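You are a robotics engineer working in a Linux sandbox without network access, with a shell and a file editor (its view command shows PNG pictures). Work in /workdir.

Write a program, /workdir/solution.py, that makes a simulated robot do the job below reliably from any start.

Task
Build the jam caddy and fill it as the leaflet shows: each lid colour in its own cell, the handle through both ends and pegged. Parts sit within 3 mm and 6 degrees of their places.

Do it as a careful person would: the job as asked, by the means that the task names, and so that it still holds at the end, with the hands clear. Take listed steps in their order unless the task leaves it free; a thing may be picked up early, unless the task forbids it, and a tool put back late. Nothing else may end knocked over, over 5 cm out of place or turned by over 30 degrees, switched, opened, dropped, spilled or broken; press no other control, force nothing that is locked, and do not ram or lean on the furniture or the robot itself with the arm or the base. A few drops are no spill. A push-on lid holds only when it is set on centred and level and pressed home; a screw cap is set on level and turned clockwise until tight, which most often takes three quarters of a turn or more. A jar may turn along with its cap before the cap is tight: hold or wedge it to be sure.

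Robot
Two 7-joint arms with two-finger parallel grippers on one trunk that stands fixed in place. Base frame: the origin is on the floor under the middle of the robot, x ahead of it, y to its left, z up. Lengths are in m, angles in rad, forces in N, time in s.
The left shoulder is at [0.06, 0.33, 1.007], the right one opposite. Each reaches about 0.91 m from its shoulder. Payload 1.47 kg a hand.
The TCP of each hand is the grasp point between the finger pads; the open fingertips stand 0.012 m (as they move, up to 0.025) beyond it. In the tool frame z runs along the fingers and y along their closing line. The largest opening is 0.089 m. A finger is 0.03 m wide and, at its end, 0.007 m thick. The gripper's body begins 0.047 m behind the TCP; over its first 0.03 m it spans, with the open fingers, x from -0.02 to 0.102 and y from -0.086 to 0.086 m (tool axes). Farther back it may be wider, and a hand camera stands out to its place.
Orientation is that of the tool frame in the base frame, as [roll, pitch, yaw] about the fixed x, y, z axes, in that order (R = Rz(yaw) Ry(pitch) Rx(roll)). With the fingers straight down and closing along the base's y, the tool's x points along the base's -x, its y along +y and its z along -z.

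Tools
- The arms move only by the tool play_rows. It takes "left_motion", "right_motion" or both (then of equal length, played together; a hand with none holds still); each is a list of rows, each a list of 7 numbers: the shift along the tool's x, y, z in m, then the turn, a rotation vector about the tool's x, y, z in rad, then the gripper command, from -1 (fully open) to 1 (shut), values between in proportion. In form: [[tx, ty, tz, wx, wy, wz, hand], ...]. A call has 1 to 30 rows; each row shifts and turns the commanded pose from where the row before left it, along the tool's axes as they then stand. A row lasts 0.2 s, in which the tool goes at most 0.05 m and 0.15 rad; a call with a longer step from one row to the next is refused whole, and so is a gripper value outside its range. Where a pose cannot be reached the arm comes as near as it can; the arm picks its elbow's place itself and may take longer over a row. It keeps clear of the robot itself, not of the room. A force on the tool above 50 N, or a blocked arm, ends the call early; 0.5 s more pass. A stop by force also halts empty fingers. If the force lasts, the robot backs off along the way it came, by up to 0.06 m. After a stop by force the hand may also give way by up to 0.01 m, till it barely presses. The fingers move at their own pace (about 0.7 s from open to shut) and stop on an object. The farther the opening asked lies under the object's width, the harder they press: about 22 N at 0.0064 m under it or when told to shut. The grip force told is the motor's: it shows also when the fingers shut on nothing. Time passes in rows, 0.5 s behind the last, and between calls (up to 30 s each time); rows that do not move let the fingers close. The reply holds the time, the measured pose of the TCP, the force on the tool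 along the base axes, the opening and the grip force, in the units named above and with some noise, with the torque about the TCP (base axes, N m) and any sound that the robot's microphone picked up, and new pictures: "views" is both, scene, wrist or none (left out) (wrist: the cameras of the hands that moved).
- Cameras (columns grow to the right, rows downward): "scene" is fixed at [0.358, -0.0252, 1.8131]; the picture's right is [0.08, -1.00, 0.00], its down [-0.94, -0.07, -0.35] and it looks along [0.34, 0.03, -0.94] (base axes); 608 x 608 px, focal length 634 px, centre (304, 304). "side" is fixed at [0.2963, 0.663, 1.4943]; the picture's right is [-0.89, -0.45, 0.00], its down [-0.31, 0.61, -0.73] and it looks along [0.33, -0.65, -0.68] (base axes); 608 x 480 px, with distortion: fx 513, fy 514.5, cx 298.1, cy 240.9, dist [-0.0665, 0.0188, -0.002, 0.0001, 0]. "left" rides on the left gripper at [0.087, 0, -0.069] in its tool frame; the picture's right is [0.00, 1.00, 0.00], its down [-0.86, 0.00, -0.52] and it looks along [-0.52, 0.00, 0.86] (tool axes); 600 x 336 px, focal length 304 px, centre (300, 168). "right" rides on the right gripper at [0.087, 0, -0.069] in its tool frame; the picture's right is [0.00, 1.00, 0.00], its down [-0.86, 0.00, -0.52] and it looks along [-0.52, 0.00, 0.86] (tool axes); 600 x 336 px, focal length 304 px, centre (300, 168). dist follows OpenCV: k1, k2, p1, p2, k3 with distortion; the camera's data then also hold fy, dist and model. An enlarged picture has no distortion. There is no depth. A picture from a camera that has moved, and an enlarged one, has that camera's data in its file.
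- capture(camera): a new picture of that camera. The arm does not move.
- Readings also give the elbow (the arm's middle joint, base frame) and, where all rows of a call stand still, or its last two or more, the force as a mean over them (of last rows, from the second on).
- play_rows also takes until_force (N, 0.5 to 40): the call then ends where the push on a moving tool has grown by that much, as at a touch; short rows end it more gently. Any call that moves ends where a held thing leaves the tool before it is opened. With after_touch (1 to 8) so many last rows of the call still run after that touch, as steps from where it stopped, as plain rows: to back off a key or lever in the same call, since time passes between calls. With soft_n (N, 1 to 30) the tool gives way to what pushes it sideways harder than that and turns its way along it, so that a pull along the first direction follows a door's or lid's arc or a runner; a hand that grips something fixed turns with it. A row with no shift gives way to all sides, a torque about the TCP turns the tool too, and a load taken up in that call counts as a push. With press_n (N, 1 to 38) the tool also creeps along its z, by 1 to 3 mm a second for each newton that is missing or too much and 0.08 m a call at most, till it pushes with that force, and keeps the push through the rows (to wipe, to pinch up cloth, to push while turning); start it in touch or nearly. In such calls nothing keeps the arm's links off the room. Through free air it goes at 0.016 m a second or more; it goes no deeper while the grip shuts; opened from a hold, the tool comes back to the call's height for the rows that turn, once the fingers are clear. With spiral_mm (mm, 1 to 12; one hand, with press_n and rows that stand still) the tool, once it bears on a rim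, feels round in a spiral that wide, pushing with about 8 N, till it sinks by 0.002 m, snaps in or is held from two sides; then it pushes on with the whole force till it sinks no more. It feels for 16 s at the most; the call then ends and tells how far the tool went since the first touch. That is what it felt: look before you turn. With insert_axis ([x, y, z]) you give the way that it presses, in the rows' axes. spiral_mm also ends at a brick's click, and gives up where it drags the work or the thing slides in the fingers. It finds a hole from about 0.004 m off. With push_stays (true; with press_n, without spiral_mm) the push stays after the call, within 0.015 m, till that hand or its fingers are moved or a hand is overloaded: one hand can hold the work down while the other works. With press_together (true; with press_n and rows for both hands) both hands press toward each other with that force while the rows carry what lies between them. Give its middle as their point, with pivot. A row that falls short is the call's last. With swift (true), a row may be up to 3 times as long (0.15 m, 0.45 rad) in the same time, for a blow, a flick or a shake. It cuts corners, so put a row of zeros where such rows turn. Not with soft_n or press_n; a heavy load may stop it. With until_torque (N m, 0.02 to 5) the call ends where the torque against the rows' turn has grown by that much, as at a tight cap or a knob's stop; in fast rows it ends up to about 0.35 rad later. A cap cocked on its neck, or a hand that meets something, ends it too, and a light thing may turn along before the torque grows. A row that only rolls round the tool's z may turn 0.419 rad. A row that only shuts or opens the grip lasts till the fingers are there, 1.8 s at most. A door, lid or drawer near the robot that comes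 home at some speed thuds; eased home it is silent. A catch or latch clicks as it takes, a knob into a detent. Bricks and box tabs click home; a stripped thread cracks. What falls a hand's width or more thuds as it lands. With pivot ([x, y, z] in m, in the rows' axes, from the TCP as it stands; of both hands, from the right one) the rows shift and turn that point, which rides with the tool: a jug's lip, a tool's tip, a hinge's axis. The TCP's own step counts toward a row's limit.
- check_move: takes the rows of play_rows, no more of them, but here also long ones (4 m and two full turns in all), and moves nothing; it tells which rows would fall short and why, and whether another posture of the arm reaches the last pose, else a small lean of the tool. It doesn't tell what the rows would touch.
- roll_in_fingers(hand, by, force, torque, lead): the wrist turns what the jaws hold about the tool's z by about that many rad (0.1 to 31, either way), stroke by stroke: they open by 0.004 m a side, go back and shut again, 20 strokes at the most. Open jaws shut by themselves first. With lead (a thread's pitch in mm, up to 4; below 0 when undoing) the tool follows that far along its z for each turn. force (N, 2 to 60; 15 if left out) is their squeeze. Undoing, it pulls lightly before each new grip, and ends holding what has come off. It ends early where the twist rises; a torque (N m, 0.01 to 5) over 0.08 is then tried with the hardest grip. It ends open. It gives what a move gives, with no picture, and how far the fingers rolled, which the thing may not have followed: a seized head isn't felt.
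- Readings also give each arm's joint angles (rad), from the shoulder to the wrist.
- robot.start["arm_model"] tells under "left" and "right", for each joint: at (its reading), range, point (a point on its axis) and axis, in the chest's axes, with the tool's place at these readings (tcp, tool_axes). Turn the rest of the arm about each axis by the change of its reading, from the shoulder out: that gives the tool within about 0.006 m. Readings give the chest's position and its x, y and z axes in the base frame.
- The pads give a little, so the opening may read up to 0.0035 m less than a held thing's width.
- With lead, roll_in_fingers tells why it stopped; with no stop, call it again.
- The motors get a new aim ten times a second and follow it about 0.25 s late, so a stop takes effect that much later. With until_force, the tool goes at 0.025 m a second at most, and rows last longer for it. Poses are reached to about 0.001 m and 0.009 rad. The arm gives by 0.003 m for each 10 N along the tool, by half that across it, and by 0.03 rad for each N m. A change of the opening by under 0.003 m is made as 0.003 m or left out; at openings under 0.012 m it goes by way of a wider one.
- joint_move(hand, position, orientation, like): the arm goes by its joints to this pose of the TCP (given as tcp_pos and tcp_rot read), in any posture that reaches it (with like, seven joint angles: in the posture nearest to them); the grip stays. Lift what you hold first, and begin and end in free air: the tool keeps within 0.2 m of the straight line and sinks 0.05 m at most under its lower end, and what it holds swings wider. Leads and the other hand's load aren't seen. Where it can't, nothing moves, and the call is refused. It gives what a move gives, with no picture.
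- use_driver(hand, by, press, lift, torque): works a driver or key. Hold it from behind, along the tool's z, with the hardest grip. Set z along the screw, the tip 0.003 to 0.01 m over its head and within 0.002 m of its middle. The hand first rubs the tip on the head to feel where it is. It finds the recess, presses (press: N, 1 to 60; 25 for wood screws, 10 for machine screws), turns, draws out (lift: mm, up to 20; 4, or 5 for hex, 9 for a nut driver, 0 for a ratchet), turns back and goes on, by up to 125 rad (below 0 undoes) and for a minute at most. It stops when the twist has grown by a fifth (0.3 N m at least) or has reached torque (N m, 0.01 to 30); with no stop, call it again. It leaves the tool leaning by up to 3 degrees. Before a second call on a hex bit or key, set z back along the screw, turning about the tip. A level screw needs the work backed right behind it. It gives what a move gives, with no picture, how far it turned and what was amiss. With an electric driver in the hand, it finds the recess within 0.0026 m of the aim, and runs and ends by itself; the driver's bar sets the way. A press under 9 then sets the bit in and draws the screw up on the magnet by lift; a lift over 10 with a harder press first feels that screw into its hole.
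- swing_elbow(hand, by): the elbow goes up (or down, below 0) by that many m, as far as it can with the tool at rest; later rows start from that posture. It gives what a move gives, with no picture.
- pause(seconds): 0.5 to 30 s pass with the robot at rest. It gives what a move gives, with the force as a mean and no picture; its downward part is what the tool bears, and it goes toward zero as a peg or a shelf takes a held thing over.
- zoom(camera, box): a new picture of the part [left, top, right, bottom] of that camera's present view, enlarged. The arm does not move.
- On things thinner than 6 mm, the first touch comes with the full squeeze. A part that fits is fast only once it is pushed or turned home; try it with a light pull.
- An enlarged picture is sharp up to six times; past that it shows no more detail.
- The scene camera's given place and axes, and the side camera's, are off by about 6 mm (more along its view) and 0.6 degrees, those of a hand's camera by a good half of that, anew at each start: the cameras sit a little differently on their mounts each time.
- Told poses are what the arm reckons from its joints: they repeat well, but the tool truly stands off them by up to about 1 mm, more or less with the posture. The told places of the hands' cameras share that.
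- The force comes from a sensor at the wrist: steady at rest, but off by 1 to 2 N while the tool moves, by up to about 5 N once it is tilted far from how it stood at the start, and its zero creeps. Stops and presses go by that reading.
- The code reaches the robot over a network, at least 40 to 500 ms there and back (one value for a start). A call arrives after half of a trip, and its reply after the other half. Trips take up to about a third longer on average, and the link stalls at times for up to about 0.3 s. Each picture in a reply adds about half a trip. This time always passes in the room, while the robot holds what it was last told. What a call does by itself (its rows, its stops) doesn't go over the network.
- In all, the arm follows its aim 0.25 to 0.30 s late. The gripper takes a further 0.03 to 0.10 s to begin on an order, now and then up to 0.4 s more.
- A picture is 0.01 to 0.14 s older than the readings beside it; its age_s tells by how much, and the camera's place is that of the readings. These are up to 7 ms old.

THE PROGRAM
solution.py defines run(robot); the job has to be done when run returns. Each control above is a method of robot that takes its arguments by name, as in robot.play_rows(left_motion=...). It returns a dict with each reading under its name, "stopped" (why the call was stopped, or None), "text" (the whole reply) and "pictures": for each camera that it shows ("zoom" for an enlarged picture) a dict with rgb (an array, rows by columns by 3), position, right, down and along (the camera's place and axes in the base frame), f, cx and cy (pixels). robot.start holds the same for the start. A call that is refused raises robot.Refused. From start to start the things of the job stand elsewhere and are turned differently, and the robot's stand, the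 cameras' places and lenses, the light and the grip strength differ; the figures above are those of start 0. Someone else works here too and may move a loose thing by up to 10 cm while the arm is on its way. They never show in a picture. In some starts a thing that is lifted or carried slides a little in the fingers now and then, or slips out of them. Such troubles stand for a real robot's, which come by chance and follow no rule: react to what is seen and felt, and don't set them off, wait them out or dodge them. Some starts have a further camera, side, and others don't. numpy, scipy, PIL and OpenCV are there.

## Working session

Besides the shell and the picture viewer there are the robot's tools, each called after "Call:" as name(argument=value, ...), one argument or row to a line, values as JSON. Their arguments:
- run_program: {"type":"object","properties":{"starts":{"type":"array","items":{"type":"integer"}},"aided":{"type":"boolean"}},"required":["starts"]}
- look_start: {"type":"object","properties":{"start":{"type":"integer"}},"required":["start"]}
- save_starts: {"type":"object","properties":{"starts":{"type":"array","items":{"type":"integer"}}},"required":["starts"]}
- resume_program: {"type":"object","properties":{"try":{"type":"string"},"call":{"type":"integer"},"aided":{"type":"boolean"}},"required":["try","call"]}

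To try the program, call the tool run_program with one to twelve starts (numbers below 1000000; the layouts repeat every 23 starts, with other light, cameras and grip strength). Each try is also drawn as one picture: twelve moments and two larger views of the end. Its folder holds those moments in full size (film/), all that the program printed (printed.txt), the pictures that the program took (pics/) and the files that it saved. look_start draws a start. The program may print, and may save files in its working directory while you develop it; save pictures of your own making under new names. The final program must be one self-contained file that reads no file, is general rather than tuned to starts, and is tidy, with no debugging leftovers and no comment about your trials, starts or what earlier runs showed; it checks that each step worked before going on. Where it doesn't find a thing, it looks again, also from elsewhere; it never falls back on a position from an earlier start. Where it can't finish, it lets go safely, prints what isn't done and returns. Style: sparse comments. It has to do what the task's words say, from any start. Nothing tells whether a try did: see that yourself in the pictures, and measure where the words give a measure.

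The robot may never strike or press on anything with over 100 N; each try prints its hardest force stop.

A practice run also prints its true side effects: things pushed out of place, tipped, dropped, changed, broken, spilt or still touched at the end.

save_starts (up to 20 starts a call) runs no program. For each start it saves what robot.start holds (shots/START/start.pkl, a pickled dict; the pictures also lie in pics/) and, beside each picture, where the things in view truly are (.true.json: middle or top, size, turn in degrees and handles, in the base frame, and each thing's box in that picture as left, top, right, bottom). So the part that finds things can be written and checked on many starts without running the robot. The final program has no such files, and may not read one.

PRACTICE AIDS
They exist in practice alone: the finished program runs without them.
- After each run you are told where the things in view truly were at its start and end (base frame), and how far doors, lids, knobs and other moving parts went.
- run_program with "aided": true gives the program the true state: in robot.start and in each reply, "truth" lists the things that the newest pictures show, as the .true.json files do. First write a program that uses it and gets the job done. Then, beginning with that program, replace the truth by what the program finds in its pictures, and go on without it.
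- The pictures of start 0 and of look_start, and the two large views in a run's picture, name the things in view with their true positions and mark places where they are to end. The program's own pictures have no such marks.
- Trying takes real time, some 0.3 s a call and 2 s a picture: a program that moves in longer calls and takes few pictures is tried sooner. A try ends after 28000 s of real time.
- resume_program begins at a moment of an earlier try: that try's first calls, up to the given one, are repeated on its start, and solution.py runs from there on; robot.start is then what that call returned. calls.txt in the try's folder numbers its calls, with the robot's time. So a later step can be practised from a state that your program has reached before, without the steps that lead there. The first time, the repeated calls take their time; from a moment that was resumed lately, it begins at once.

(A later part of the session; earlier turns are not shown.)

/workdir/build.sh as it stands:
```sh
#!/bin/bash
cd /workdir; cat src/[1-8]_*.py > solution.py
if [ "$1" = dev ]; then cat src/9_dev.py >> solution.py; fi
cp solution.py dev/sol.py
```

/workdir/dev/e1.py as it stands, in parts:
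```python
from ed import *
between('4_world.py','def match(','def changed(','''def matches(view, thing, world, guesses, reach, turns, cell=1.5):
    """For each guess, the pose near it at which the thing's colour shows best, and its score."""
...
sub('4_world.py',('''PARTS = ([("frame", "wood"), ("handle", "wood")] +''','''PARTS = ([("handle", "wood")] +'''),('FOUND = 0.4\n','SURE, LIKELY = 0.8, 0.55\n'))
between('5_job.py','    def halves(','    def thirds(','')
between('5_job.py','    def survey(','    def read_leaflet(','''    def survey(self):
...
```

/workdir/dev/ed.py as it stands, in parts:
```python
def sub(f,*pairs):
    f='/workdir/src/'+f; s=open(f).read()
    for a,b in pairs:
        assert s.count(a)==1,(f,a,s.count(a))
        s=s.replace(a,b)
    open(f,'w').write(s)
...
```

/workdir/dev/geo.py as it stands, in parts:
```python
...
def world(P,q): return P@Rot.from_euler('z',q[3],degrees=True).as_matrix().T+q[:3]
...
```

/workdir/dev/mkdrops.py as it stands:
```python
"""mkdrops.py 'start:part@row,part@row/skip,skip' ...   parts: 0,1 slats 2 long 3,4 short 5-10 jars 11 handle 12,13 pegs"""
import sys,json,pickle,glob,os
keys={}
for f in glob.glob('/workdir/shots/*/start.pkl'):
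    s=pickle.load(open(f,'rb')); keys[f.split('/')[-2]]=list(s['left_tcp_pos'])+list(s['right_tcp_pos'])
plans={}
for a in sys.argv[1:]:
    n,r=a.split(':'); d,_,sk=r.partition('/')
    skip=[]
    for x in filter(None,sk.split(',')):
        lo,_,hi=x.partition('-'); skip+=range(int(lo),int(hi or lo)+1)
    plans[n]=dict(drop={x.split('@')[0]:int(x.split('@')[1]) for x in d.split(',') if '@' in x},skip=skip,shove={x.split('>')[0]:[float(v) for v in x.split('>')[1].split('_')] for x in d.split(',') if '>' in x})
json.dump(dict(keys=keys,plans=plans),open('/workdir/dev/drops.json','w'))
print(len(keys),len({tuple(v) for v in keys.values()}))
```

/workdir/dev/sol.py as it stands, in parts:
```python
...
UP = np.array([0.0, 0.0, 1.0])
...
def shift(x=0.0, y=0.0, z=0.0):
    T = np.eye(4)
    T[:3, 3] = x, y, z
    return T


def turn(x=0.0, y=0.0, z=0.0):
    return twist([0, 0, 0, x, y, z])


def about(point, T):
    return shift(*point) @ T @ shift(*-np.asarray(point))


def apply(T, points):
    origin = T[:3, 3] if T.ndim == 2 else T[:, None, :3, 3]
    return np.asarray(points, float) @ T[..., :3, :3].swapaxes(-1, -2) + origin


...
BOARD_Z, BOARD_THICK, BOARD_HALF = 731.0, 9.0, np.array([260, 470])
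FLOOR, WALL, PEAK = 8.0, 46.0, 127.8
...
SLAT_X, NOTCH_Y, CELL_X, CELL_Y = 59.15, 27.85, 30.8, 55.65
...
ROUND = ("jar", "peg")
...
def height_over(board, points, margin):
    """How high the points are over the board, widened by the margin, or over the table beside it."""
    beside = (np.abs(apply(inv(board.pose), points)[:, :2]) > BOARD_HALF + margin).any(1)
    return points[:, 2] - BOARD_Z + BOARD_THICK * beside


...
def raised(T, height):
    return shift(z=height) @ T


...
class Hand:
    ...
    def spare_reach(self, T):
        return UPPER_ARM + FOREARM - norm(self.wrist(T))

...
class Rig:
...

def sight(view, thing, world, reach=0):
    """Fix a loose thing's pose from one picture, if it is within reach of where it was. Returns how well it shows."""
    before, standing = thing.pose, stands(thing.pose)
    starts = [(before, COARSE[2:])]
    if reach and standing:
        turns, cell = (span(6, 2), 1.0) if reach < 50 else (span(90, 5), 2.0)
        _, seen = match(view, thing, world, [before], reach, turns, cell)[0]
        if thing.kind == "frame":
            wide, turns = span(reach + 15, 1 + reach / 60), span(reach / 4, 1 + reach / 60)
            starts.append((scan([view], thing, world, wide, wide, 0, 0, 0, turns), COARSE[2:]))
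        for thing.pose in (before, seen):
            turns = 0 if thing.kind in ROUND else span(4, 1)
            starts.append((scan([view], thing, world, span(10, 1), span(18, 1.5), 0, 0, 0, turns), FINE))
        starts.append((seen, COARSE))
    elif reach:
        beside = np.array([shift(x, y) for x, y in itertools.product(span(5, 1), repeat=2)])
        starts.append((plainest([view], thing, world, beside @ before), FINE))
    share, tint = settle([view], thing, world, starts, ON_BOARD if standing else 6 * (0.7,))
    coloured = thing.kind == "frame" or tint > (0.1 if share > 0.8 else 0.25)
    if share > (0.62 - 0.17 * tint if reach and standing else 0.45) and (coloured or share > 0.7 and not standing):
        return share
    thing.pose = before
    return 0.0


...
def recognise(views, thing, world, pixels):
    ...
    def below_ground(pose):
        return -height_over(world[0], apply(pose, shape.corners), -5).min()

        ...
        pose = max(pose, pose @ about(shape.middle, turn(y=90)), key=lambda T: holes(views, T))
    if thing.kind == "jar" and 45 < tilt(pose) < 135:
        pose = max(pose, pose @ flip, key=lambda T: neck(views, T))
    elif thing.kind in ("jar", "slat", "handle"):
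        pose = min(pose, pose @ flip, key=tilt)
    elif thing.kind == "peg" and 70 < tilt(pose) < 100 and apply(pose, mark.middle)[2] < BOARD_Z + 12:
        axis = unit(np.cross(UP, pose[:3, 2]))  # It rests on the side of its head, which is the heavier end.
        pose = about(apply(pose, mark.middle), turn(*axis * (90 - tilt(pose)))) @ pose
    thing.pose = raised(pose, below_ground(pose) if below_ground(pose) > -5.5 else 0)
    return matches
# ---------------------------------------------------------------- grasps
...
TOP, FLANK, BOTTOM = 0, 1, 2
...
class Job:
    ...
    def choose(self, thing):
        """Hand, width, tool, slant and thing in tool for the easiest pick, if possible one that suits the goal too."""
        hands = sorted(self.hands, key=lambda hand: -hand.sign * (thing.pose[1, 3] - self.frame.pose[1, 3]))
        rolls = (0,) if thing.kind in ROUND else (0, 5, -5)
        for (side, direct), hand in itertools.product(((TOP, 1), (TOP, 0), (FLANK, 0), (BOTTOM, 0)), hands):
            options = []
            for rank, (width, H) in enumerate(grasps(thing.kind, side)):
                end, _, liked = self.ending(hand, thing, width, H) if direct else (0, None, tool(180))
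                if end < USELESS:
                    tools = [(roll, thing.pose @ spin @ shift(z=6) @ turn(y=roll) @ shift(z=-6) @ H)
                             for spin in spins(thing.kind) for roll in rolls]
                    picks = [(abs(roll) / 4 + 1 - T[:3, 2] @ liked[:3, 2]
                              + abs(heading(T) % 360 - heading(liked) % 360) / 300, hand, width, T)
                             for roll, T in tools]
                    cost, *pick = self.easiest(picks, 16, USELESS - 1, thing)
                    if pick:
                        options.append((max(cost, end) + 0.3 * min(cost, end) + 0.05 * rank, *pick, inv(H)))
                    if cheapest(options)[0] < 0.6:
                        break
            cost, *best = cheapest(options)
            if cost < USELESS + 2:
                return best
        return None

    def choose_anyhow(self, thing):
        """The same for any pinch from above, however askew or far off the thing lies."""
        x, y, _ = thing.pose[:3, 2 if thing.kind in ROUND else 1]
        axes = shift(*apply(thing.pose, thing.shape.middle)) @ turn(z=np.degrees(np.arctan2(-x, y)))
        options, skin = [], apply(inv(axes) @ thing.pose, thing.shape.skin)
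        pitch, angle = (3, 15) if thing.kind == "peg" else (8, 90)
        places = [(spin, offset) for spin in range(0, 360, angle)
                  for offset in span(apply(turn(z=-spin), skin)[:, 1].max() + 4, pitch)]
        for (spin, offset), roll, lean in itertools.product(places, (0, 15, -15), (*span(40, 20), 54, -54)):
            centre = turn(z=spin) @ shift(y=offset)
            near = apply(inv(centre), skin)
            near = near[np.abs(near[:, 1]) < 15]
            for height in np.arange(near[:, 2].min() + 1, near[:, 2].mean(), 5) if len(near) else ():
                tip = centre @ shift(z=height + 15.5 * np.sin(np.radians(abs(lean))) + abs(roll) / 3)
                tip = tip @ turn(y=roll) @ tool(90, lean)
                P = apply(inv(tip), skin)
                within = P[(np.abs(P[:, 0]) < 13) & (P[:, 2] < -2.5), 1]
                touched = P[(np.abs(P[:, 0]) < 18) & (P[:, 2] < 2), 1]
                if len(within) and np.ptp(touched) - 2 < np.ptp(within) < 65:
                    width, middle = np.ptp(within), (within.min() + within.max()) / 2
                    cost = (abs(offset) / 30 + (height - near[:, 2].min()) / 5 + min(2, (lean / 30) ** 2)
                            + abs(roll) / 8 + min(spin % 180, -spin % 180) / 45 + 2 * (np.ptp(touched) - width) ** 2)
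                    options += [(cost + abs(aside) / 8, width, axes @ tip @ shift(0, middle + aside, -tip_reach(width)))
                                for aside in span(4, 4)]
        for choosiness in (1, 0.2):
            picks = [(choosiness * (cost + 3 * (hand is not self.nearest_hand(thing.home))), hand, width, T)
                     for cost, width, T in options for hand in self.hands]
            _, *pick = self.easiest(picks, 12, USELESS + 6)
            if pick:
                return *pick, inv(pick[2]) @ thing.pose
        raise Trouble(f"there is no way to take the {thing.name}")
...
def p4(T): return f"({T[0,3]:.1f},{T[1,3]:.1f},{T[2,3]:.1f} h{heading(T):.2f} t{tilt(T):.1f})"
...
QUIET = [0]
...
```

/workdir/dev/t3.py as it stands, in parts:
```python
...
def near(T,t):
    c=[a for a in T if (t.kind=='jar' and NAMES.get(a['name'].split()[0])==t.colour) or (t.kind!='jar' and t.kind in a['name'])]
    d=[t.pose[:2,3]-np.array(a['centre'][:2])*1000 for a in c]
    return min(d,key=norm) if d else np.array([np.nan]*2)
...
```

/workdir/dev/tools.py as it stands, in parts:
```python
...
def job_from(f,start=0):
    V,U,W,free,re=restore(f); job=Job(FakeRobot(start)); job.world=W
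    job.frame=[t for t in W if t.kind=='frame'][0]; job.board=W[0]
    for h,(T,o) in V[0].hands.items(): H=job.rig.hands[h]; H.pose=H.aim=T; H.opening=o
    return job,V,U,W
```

```bash
cd /workdir && cat src/1_geometry.py | sed -n 1,275p
```

```text
"""Build the jam caddy and fill it as its leaflet shows. Lengths in mm, angles in degrees."""
import itertools
from contextlib import suppress
from functools import cached_property, lru_cache

import cv2
import numpy as np
from scipy.spatial import ConvexHull
from scipy.spatial.transform import Rotation

# ---------------------------------------------------------------- poses (4 x 4)

norm = np.linalg.norm
inv = np.linalg.inv
UP = np.array([0.0, 0.0, 1.0])


def unit(v):
    return v / max(norm(v), 1e-9)


def span(reach, step):
    return np.arange(-(reach // step), reach // step + 1) * step


def twist(v):
    """Pose from a shift and a rotation vector, or poses from rows of them."""
    v = np.array(v, float)
    T = np.tile(np.eye(4), v.shape[:-1] + (1, 1))
    T[..., :3, :3] = Rotation.from_rotvec(v[..., 3:], degrees=True).as_matrix()
    T[..., :3, 3] = v[..., :3]
    return T


def untwist(T):
    return np.r_[T[:3, 3], Rotation.from_matrix(T[:3, :3]).as_rotvec(degrees=True)]


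def shift(x=0.0, y=0.0, z=0.0):
    T = np.eye(4)
    T[:3, 3] = x, y, z
    return T


def turn(x=0.0, y=0.0, z=0.0):
    return twist([0, 0, 0, x, y, z])


def about(point, T):
    return shift(*point) @ T @ shift(*-np.asarray(point))


def apply(T, points):
    origin = T[:3, 3] if T.ndim == 2 else T[:, None, :3, 3]
    return np.asarray(points, float) @ T[..., :3, :3].swapaxes(-1, -2) + origin


def heading(T):
    """Turn of a thing's long (y) axis about the vertical."""
    return np.degrees(np.arctan2(-T[0, 1], T[1, 1]))


def tilt(T):
    return np.degrees(np.arccos(np.clip(T[2, 2], -1, 1)))


def wrap(angle, period=360.0):
    return (angle + period / 2) % period - period / 2


def blend(A, B, t):
    d = untwist(inv(A) @ B)
    return A @ twist(d * t)


# ---------------------------------------------------------------- shapes

def box(x0, x1, y0, y1, z0, z1):
    return np.array(list(itertools.product((x0, x1), (y0, y1), (z0, z1))), float)


def prism(outline, y0, y1):
    return np.array([(x, y, z) for x, z in outline for y in (y0, y1)], float)


def lathe(*profile, sides=32):
    a = np.arange(sides) * 2 * np.pi / sides
    return np.vstack([np.c_[r * np.cos(a), r * np.sin(a), np.full(sides, z)] for r, z in profile])


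class Shape:
    """A union of convex solids, with sample points along its edges."""

    def __init__(self, solids, step=2.0, rings=()):
        hulls = [ConvexHull(s) for s in solids]
        self.solids = [s[h.vertices] for s, h in zip(solids, hulls)]
        self.planes = [np.unique(h.equations.round(5), axis=0) for h in hulls]
        self.balls = [(s.mean(0), norm(s - s.mean(0), axis=1).max()) for s in self.solids]
        self.corners = np.vstack(self.solids)
        self.middle = (self.corners.min(0) + self.corners.max(0)) / 2
        self.radius = norm(self.corners - self.middle, axis=1).max()
        core = self.middle + np.random.default_rng(0).uniform(-0.45, 0.45, (300, 3)) * np.ptp(self.corners, axis=0)
        self.core = core[self.distance(core) < 0][:150]
        rows = []
        for h in hulls:
            for i, j in ((i, j) for i, near in enumerate(h.neighbors) for j in near if j > i):
                n1, n2 = h.equations[i, :3], h.equations[j, :3]
                if n1 @ n2 < 0.9999:
                    a, b = h.points[np.intersect1d(h.simplices[i], h.simplices[j])]
                    length = norm(b - a)
                    count = max(1, int(length / step))
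                    for t in (np.arange(count) + 0.5) / count:
                        rows.append([*(a + t * (b - a)), *((b - a) / length), *n1, *n2,
                                     n1 @ n2 < 0.6, min(1.0, length / step)])
        rows = np.array(rows)
        P, N1, N2 = rows[:, :3], rows[:, 6:9], rows[:, 9:12]
        self.skin = np.vstack([P, self.corners])
        buried = (self.distance(P + 0.4 * N1 - 0.1 * N2) < 0) | (self.distance(P + 0.4 * N2 - 0.1 * N1) < 0)
        rows = [rows[~buried]]
        for centre, radius, up in rings:
            c, s = np.cos(np.arange(20) * np.pi / 10), np.sin(np.arange(20) * np.pi / 10)
            rows.append(np.c_[centre + radius * np.c_[c, s, 0 * c], -s, c, 0 * c,
                              np.tile([0, 0, up, 0, 0, up, 1, 1.5], (20, 1))])
        rows = np.vstack(rows)
        self.points, self.tangents, self.n1, self.n2 = (rows[:, k:k + 3] for k in (0, 3, 6, 9))
        self.sharp, self.weight = rows[:, 12] > 0, rows[:, 13]

    def distance(self, points):
        """A lower bound of each point's distance; below 0 inside."""
        return np.min([(points @ p[:, :3].T + p[:, 3]).max(1) for p in self.planes], axis=0)

    def hides(self, points, eye, margin):
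        hidden = np.zeros(len(points), bool)
        rays = eye - points
        length2 = (rays ** 2).sum(1)
        for planes, (centre, radius) in zip(self.planes, self.balls):
            if (planes[:, :3] @ eye + planes[:, 3]).max() < 8:
                continue
            t = np.clip(((centre - points) * rays).sum(1) / length2, 0, 1)
            k = np.flatnonzero((norm(points + t[:, None] * rays - centre, axis=1) < radius + 4) & ~hidden)
            if len(k):
                a = points[k] @ planes[:, :3].T + planes[:, 3] - margin
                b = rays[k] @ planes[:, :3].T
                t = -a / np.where(np.abs(b) < 1e-9, 1e-9, b)
                hidden[k] = np.where(b < 0, t, 0).max(1).clip(0) < np.where(b >= 0, t, 1).min(1).clip(None, 1)
        return hidden


def gap(shape_a, pose_a, shape_b, pose_b):
    """Clearance between two placed shapes, up to 30."""
    best = 30.0
    for a, b, T in ((shape_a, shape_b, inv(pose_b) @ pose_a), (shape_b, shape_a, inv(pose_a) @ pose_b)):
        if norm(apply(T, a.middle) - b.middle) > a.radius + b.radius + best:
            break
        P = apply(T, a.skin)
        P = P[((P > b.corners.min(0) - best) & (P < b.corners.max(0) + best)).all(1)]
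        if len(P):
            best = min(best, b.distance(P).min())
    return best


def apart(shape, A, B):
    return norm(apply(A, shape.corners) - apply(B, shape.corners), axis=1).max()


# The caddy's axes: x across it (away from the robot), y along it, z up from its underside.
BOARD_Z, BOARD_THICK, BOARD_HALF = 731.0, 9.0, np.array([260, 470])
FLOOR, WALL, PEAK = 8.0, 46.0, 127.8
GABLE_IN, GABLE_OUT = 85.4, 93.3
SLAT_X, NOTCH_Y, CELL_X, CELL_Y = 59.15, 27.85, 30.8, 55.65
NOTCH_Z, HOLE_Z, PEG_Y = 17.0, 108.7, 102.0
PLANK_H, JAR_H, PEG_SHAFT, PEG_H = 34.0, 58.0, 22.0, 40.0
BOTH = (1, -1)


def frame_solids():
    solids = [box(-70.4, 70.4, -GABLE_OUT, GABLE_OUT, 0, FLOOR)]
    for s in BOTH:
        inner, outer, rib = s * GABLE_IN, s * GABLE_OUT, s * 80.5
        solids += [box(-70.2, 70.2, inner, outer, FLOOR, WALL),
                   prism([(-52.3, WALL), (52.3, WALL), (22, 99.9), (-22, 99.9)], inner, outer),
                   prism([(-22, 117.5), (22, 117.5), (15, PEAK), (-15, PEAK)], inner, outer)]
        for t in BOTH:
            solids += [box(t * 63.3, t * 70.2, rib, inner, FLOOR, WALL),
                       box(t * 6.5, t * 55.0, rib, inner, FLOOR, WALL),
                       box(t * 8.6, t * 22, inner, outer, 99.9, 117.5)]
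    return solids


def rails(inner, half_length):
    return Shape([box(s * inner, s * (inner + 6.8), -half_length, half_length, 0, 12) for s in BOTH])


SHAPES = {
    "board": Shape([box(-1, 1, -1, 1, -1, 0) * (*BOARD_HALF, BOARD_THICK)], step=40),
    "frame": Shape(frame_solids()),
    "slat": Shape([np.vstack([box(-3.4, 3.4, -83.7, 83.7, 1, 33), box(-2.4, 2.4, -84.7, 84.7, 1, 33),
                              box(-2.4, 2.4, -83.7, 83.7, 0, PLANK_H)])]),
    "long divider": Shape([box(-5.9, 5.9, -84.7, 84.7, 0, 16.7), box(-5.9, 5.9, -24.2, 24.2, 16.7, PLANK_H)]
                          + [box(-5.9, 5.9, s * 31.5, s * 84.7, 16.7, PLANK_H) for s in BOTH]),
    "short divider": Shape([box(-2.9, 2.9, -54.5, 54.5, 17.3, PLANK_H)]
                           + [box(-2.9, 2.9, s * 6.6, s * 54.5, 0, 17.3) for s in BOTH]),
    "jar": Shape([lathe((21, 0), (23, 2), (23, 43), (21, 45)), lathe((23, 45), (23, 57.3), (22.3, JAR_H))]),
    "handle": Shape([np.vstack([box(-8, 8, -116.7, 116.7, 2.1, 13.9), box(-5.9, 5.9, -116.7, 116.7, 0, 16),
                                box(-5.7, 5.7, -119, 119, 3.5, 12.5), box(-4.5, 4.5, -119, 119, 2.3, 13.7)])],
                    rings=[((0, s * PEG_Y, z), 3.3, up) for s in BOTH for z, up in ((16, 1), (0, -1))]),
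    "peg": Shape([lathe((2, 0), (3, 2), (3, PEG_SHAFT), sides=16),
                  lathe((6.8, PEG_SHAFT), (6.8, PEG_H - 1.3), (5.5, PEG_H), sides=24)], step=1.0),
}
ROUND = ("jar", "peg")
# What bears a round thing's colour: the lid, the head.
MARKS = {"jar": Shape(SHAPES["jar"].solids[1:]), "peg": Shape(SHAPES["peg"].solids[1:])}
HOLDERS = {
    "slat": rails(4.4, 50), "long divider": rails(6.9, 50), "short divider": rails(3.9, 40),
    "handle": Shape([box(-15, 15, s * 66, s * 77, -10, 0) for s in BOTH]),
    "peg": Shape([lathe((10.5, -1), (10.5, 20))]),
}
# The standing leaflet and the wall on the right, in the board's axes.
SURROUNDINGS = Shape([prism([(75, 0), (220, 275), (230, 0)], -215, 215), box(-500, 300, -560, -520, 0, 700)], step=40)


def height_over(board, points, margin):
    """How high the points are over the board, widened by the margin, or over the table beside it."""
    beside = (np.abs(apply(inv(board.pose), points)[:, :2]) > BOARD_HALF + margin).any(1)
    return points[:, 2] - BOARD_Z + BOARD_THICK * beside


# ---------------------------------------------------------------- the hand

OPEN = 89.0
POINT_DOWN = turn(y=180)
HAND_CAMERA = shift(87, 0, -69) @ turn(y=-31.21) @ turn(z=90)


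def tip_reach(opening):
    """How far the fingertips stand beyond the TCP."""
    return np.sqrt(58 ** 2 - (opening / 2 - 7) ** 2) - 33.1


@lru_cache(maxsize=None)
def hand_shape(opening):
    y, z = opening / 2, tip_reach(opening)
    corner_y, corner_z = np.interp(opening, (0, 46, OPEN), (55, 73, 87)), np.interp(opening, (0, OPEN), (-36, -62))
    solids = [np.vstack([box(-21, 21, -48, 48, -47, -48), box(-29, 29, -50, 50, -90, -91),
                         box(-38, 38, -44, 44, -145, -146)]),
              lathe((46, -146), (50, -290), sides=8),
              box(-56, -28, -17, 17, -120, -79),
              prism([(95, -63), (111, -86), (88, -98), (74, -75)], -14, 14),
              prism([(33, -126), (33, -112), (80, -82), (87, -92)], -6, 6)]
    for s in BOTH:
        knuckle = box(-1, 1, s * (y + 3), s * (y + 18), z - 52, z - 37)
        solids += [box(-15.5, 15.5, s * y, s * (y + 6.5), z - 38, z),
                   box(-8.5, 8.5, s * (y + 5), s * (y + 12.5), z - 40, z - 7),
                   np.vstack([knuckle * (13, 1, 1), box(-13, 13, s * 12, s * 28, -60, -55)]),
                   np.vstack([knuckle * (8, 1, 1),
                              box(-8, 8, s * (corner_y - 10), s * corner_y, corner_z - 8, corner_z + 3),
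                              box(-8, 8, s * 44, s * 50, corner_z - 25, corner_z - 20)])]
    return Shape(solids, step=4.0)


def hand_at(opening):
    return hand_shape(int(round(np.clip(opening, 0, OPEN))))


class Thing:
    """pose is in the axes of parent (the robot if None, a hand's name, another thing); goal in those of base."""

    def __init__(self, kind, pose, colour=None, shape=None, parent=None):
        self.kind, self.pose, self.colour, self.parent = kind, pose, colour, parent
        self.shape = shape or SHAPES[kind]
        self.name = f"{colour} jar" if kind == "jar" else kind
        self.base = self.goal = self.home = None
        self.misses = 0
```

```bash
cd /workdir && cat dev/ed.py; cat dev/t105.py; cat dev/tools.py | head -70; cat dev/t101.py
```

```text
def sub(f,*pairs):
    f='/workdir/src/'+f; s=open(f).read()
    for a,b in pairs:
        assert s.count(a)==1,(f,a,s.count(a))
        s=s.replace(a,b)
    open(f,'w').write(s)
def between(f,a,b,new):
    f='/workdir/src/'+f; s=open(f).read(); i=s.index(a); j=s.index(b,i); open(f,'w').write(s[:i]+new+s[j:])
from tools import *
import sol,glob; sol.QUIET[0]=9; sol.log=lambda *a:None
from multiprocessing import Pool
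def setup(run,n,name):
    fs=sorted(glob.glob(f'/workdir/runs/{run}/sight*.pkl'))
    for f in fs:
        d=pickle.load(open(f,'rb'))
        if d['world'][d['used'][0]][0]==name and len(d['world'])>15: break
    job,V,U,W=job_from(f,n); t=U[0]
    t.base=job.frame; t.home=t.pose[:3,3]; t.goal={'slat':shift(SLAT_X,0,FLOOR),'long divider':shift(z=FLOOR),'short divider':shift(0,-NOTCH_Y,FLOOR)@turn(z=90),'handle':shift(z=HOLE_Z-8),'jar':shift(-CELL_X,-CELL_Y,FLOOR)}[name]
    return job,t
def one(a):
    run,n,name,side,off=a
    job,t=setup(run,n,name); hand=job.rig.hands[side]
    G=grasps(name,FLANK); w,H=G[off*len(G)//3]
    hand.pose=hand.aim=shift(620,200*hand.sign,930)@tool(180); hand.opening=w; hand.hold(t,inv(H),w)
    t0=time.time(); T=job.free_spot(hand); t1=time.time()
    t.parent=None; t.pose=T@inv(H); hand.load=None
    mid=apply(inv(job.board.pose)@t.pose,t.shape.middle)
    c=job.choose(t)
    return f'{run[4:]} {name} {side} o{off} spot {mid[:2].round()} h{heading(t.pose):.0f} gap {job.clearance(t.shape,raised(t.pose,30),t):.0f} {t1-t0:.0f}s pick '+(f'{c[0].side} {sol.p4(c[2])} y{inv(c[4])[1,3]:.0f}' if c else 'NONE')+f' {time.time()-t1:.0f}s'
if __name__=='__main__':
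  A=[(r,n,k,s,o) for r,n in (('046_start1000',1000),('046_start1008',1008)) for k in ('slat','short divider') for s in ('left','right') for o in (0,2)]+[('044_start219',1008,'handle','right',2),('044_start219',1008,'jar','right',0),('044_start219',1008,'jar','left',0),('044_start219',1008,'long divider','left',2)]
  with Pool(2) as P:
    for s in P.imap(one,A): print(s,flush=True)
import sys,pickle; sys.path.insert(0,'/workdir/dev')
from sol import *
np.set_printoptions(precision=2,suppress=True,linewidth=170)
def hands_of(st):
    out={}
    for h in ('left','right'):
        T=shift(*np.array(st[h+'_tcp_pos'])*1000); T[:3,:3]=Rotation.from_euler('xyz',st[h+'_tcp_rot']).as_matrix()
        out[h]=(T,st[h+'_width']*1000)
    return out
def load(f,mounts):
    p=pickle.load(open(f,'rb')); return View(p['cam'],p,mounts[p['cam']],hands_of(p['state']))
def overlay(v,used,world,hand=False):
    im=v.rgb.copy()
    if hand:
        for s,T in v.hand_shapes():
            for o in v.outlines(s,T): cv2.polylines(im,[o.astype(np.int32)],True,(0,255,255),1)
    for t in used:
        k,X,uv,n,sc,w=v.edges(t,world)
        if len(k)==0: continue
        off,c=v.nearest_edge(uv,n,np.maximum(.7*sc,1.5))
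        for a,o,cc,s in zip(uv,off,c,sc):
            cv2.circle(im,(int(a[0]*16),int(a[1]*16)),10,(0,255,0) if abs(o/s)<max(.4,.6/s) and cc>.05 else (255,0,255),-1,cv2.LINE_AA,4)
    return im
def mosaic(ims,cols,out='/tmp/v.png'):
    h=max(i.shape[0] for i in ims); w=max(i.shape[1] for i in ims)
    ims=[cv2.copyMakeBorder(i,0,h-i.shape[0],0,w-i.shape[1],0) for i in ims]
    while len(ims)%cols: ims.append(ims[0]*0)
    cv2.imwrite(out,np.vstack([np.hstack(ims[i:i+cols]) for i in range(0,len(ims),cols)])[...,::-1])
def restore(f):
    d=pickle.load(open(f,'rb')); mounts={}; views=[]
    for s in d['views']:
        m=mounts.setdefault(s['camera'],Mount()); m.pose=s['mount']; T=s['told']
        p=dict(rgb=cv2.imdecode(s['rgb'],1),position=T[:3,3]/1000,right=T[:3,0],down=T[:3,1],along=T[:3,2],f=s['f'],cx=s['centre'][0]+.5,cy=s['centre'][1]+.5)
        v=View(s['camera'],p,m,s['hands'],LENS(s['cream'])); v.nudge=s['nudge']; views.append(v)
    W=[Thing(k,p,c,HOLDERS[h[0]] if h else None,par) for k,p,c,par,h in d['world']]
    for t in W:
        if isinstance(t.parent,int): t.parent=W[t.parent]
    used=[W[i] for i in d.get('used',[])]
    free={(W[k] if a=='thing' else views[k] if a=='view' else mounts[k]):s for (a,k),s in d.get('free',[])}
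    return views,used,W,free,d.get('reaches')
class FakeRobot:
    def __init__(s,n): s.start=pickle.load(open(f'/workdir/shots/{n}/start.pkl','rb'))
def job_from(f,start=0):
    V,U,W,free,re=restore(f); job=Job(FakeRobot(start)); job.world=W
    job.frame=[t for t in W if t.kind=='frame'][0]; job.board=W[0]
    for h,(T,o) in V[0].hands.items(): H=job.rig.hands[h]; H.pose=H.aim=T; H.opening=o
    return job,V,U,W
from tools import *
import sol; sol.QUIET[0]=9
from multiprocessing import Pool
C=pickle.load(open('cases2.pkl','rb'))
def one(i):
    c=C[i]; V,U,W,free,re=restore(c[0]); t=U[0]; d=pickle.load(open(c[0],'rb'))
    ok=sol._recognise(V,t,W[:-1],d['pixels']); P=t.pose
    e=norm(apply(P,t.shape.middle)-c[2]); a=tilt(P); b=c[4]; r=min(abs(a-b),abs(180-a-b)) if t.kind in('slat','handle') else abs(a-b)
    x=f' holes {holes(V,P):.2f} vs {holes(V,P@about(t.shape.middle,turn(y=90))):.2f}' if t.kind=='handle' else ''
    return (e>3.5 or r>7 or not ok or bool(x)),f'{i} {c[0][14:-4]} {t.kind} {ok}/{c[5]} err {e:.1f} tilt {a:.0f}/{b} was {c[7]:.0f}'+x
idx=[i for i,c in enumerate(C) if eval(sys.argv[1])]
with Pool(2) as P:
    for show,s in P.imap(one,idx):
        if show: print(s,flush=True)
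print(len(idx))
```

```bash
cd /workdir && cat > /tmp/e.py <<'EOF'
import sys; sys.path.insert(0,'/workdir/dev')
from ed import *
sub('4_world.py',
('''def sight(view, thing, world, reach=0):''',
'''def rested(thing, pose, board):
    """The pose put down on the ground if it is close to it, and levelled if that of a plank that lies flat."""
    corners = thing.shape.corners
    if thing.kind in PLANKS and np.ptp(apply(pose, corners)[:, 2]) < np.ptp(corners[:, 0]) + 6:
        axis = np.cross(pose[:3, 0] * np.sign(pose[2, 0]), UP)
        pose = about(apply(pose, thing.shape.middle), turn(*np.degrees(axis))) @ pose
    height = height_over(board, apply(pose, corners), -5).min()
    return raised(pose, -height if height < 5.5 else 0)


def sight(view, thing, world, reach=0):'''),
('''    coloured = thing.kind == "frame" or''',
'''    if not standing:
        thing.pose = rested(thing, thing.pose, world[0])
    coloured = thing.kind == "frame" or'''),
('''    thing.pose = raised(pose, below_ground(pose) if below_ground(pose) > -5.5 else 0)
''','''    thing.pose = rested(thing, pose, world[0])
'''))
sub('1_geometry.py',('''ROUND = ("jar", "peg")
''','''ROUND, PLANKS = ("jar", "peg"), ("slat", "long divider", "short divider")
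'''))
sub('5_job.py',
('''        rolls = (0,) if thing.kind in ROUND else (0, 5, -5)
        for (side, direct), hand in itertools.product(((TOP, 1), (TOP, 0), (FLANK, 0), (BOTTOM, 0)), hands):
            options = []
''','''        for (side, direct), hand in itertools.product(((TOP, 1), (TOP, 0), (FLANK, 0), (BOTTOM, 0)), hands):
            options, rolls = [], (0,) if thing.kind in ROUND or side == FLANK else (0, 5, -5)
'''),
('''(3, 15) if thing.kind == "peg" else (8, 90)''','''(3, 15) if thing.kind == "peg" else (8, 30 if thing.kind in PLANKS else 90)'''),
('''            centre = turn(z=spin) @ shift(y=offset)
''','''            centre, skew = turn(z=spin) @ shift(y=offset), 9 * (thing.kind in PLANKS and spin % 90 > 0)
'''),
('''                if len(within) and np.ptp(touched) - 2 < np.ptp(within) < 65:
                    width, middle = np.ptp(within), (within.min() + within.max()) / 2
                    cost = (abs(offset) / 30 + (height - near[:, 2].min()) / 5 + min(2, (lean / 30) ** 2)
                            + abs(roll) / 8 + min(spin % 180, -spin % 180) / 45 + 2 * (np.ptp(touched) - width) ** 2)
''','''                if len(within) and np.ptp(touched) - skew - 2 < np.ptp(within) < 65:
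                    width, middle = np.ptp(within), (within.min() + within.max()) / 2
                    cost = (abs(offset) / 30 + (height - near[:, 2].min()) / 5 + min(2, (lean / 30) ** 2)
                            + abs(roll) / 8 + min(spin % 180, -spin % 180) / 45
                            + max(skew, 2 * (np.ptp(touched) - skew - width).clip(0) ** 2))
'''))
EOF
python3 /tmp/e.py && ./build.sh dev && cat > dev/t106.py <<'EOF'
from tools import *
import sol; sol.QUIET[0]=9; sol.log=lambda *a:None
from multiprocessing import Pool
def one(a):
    x,y,h=a
    job,V,U,W=job_from('/workdir/runs/048_start1008/pick001.pkl',1008); t=U[0]
    t.base=job.frame; t.home=t.pose[:3,3]; t.goal=shift(0,NOTCH_Y,FLOOR)@turn(z=90)
    P=shift(x,y,BOARD_Z+2.9)@turn(z=h)@turn(y=90)@shift(z=-17); t.pose=P
    t0=time.time()
    c=job.choose(t); how='plain'
    if not c:
        how='anyhow'
        try: c=job.choose_anyhow(t)
        except Trouble: c=None
    return f'{a} {how} '+(f'{c[0].side} w{c[1]:.0f} {sol.p4(c[2])} sp{c[0].spare_reach(c[2]):.0f}' if c else 'NONE')+f' {time.time()-t0:.0f}s'
if __name__=='__main__':
  A=[(804,406,-1),(830,406,0),(860,406,0),(830,300,45),(860,330,90),(790,140,0),(820,140,0),(800,30,0),(830,30,0),(830,30,45),(820,-250,0),(850,-300,0)]
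  with Pool(2) as P:
    for s in P.imap(one,A): print(s,flush=True)
EOF
cd dev && python3 t106.py
```

```text
(804, 406, -1) anyhow left w41 (802.8,445.2,759.9 h-121.00 t140.0) sp55 3s
(830, 406, 0) anyhow left w40 (828.3,398.8,759.9 h-120.00 t140.0) sp25 2s
(860, 406, 0) anyhow NONE 1s
(830, 300, 45) plain left w34 (822.8,307.2,760.3 h135.00 t155.0) sp29 0s
(860, 330, 90) plain left w34 (849.8,330.0,760.3 h180.00 t155.0) sp30 0s
(790, 140, 0) anyhow left w40 (788.3,147.2,759.9 h120.00 t140.0) sp64 1s
(820, 140, 0) anyhow left w40 (818.3,147.2,759.9 h120.00 t140.0) sp34 1s
(800, 30, 0) anyhow left w40 (798.2,74.1,759.9 h120.00 t140.0) sp43 1s
(830, 30, 0) anyhow left w40 (828.2,74.1,759.9 h120.00 t140.0) sp13 2s
(830, 30, 45) plain left w34 (796.3,63.7,760.3 h135.00 t155.0) sp27 0s
(820, -250, 0) anyhow right w41 (818.1,-210.8,759.9 h-120.00 t140.0) sp37 2s
(850, -300, 0) anyhow NONE 1s
```

```bash
cd /workdir && python3 dev/mkdrops.py '223:0@2,3@5,4@3/5-13' '224:1@3,2@6,4@7/5-13' '230:0@4,1@8,3@3/5-13' '231:0@6,3@2,4@5/5-13' '232:1@5,2@3,4@2/5-13' '233:0@9,3@8,4@4/5-13' '234:0@3,1@12,4@10/5-13' '235:1@2,2@9,3@4/5-13' '236:0@5,3@12,4@6/5-13' '237:1@6,2@4,3@6/5-13' '238:0@7,1@4,4@1/5-13' '239:0@11,3@1,4@14/5-13' && rm dev/options.json
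```

```text
72 72
```

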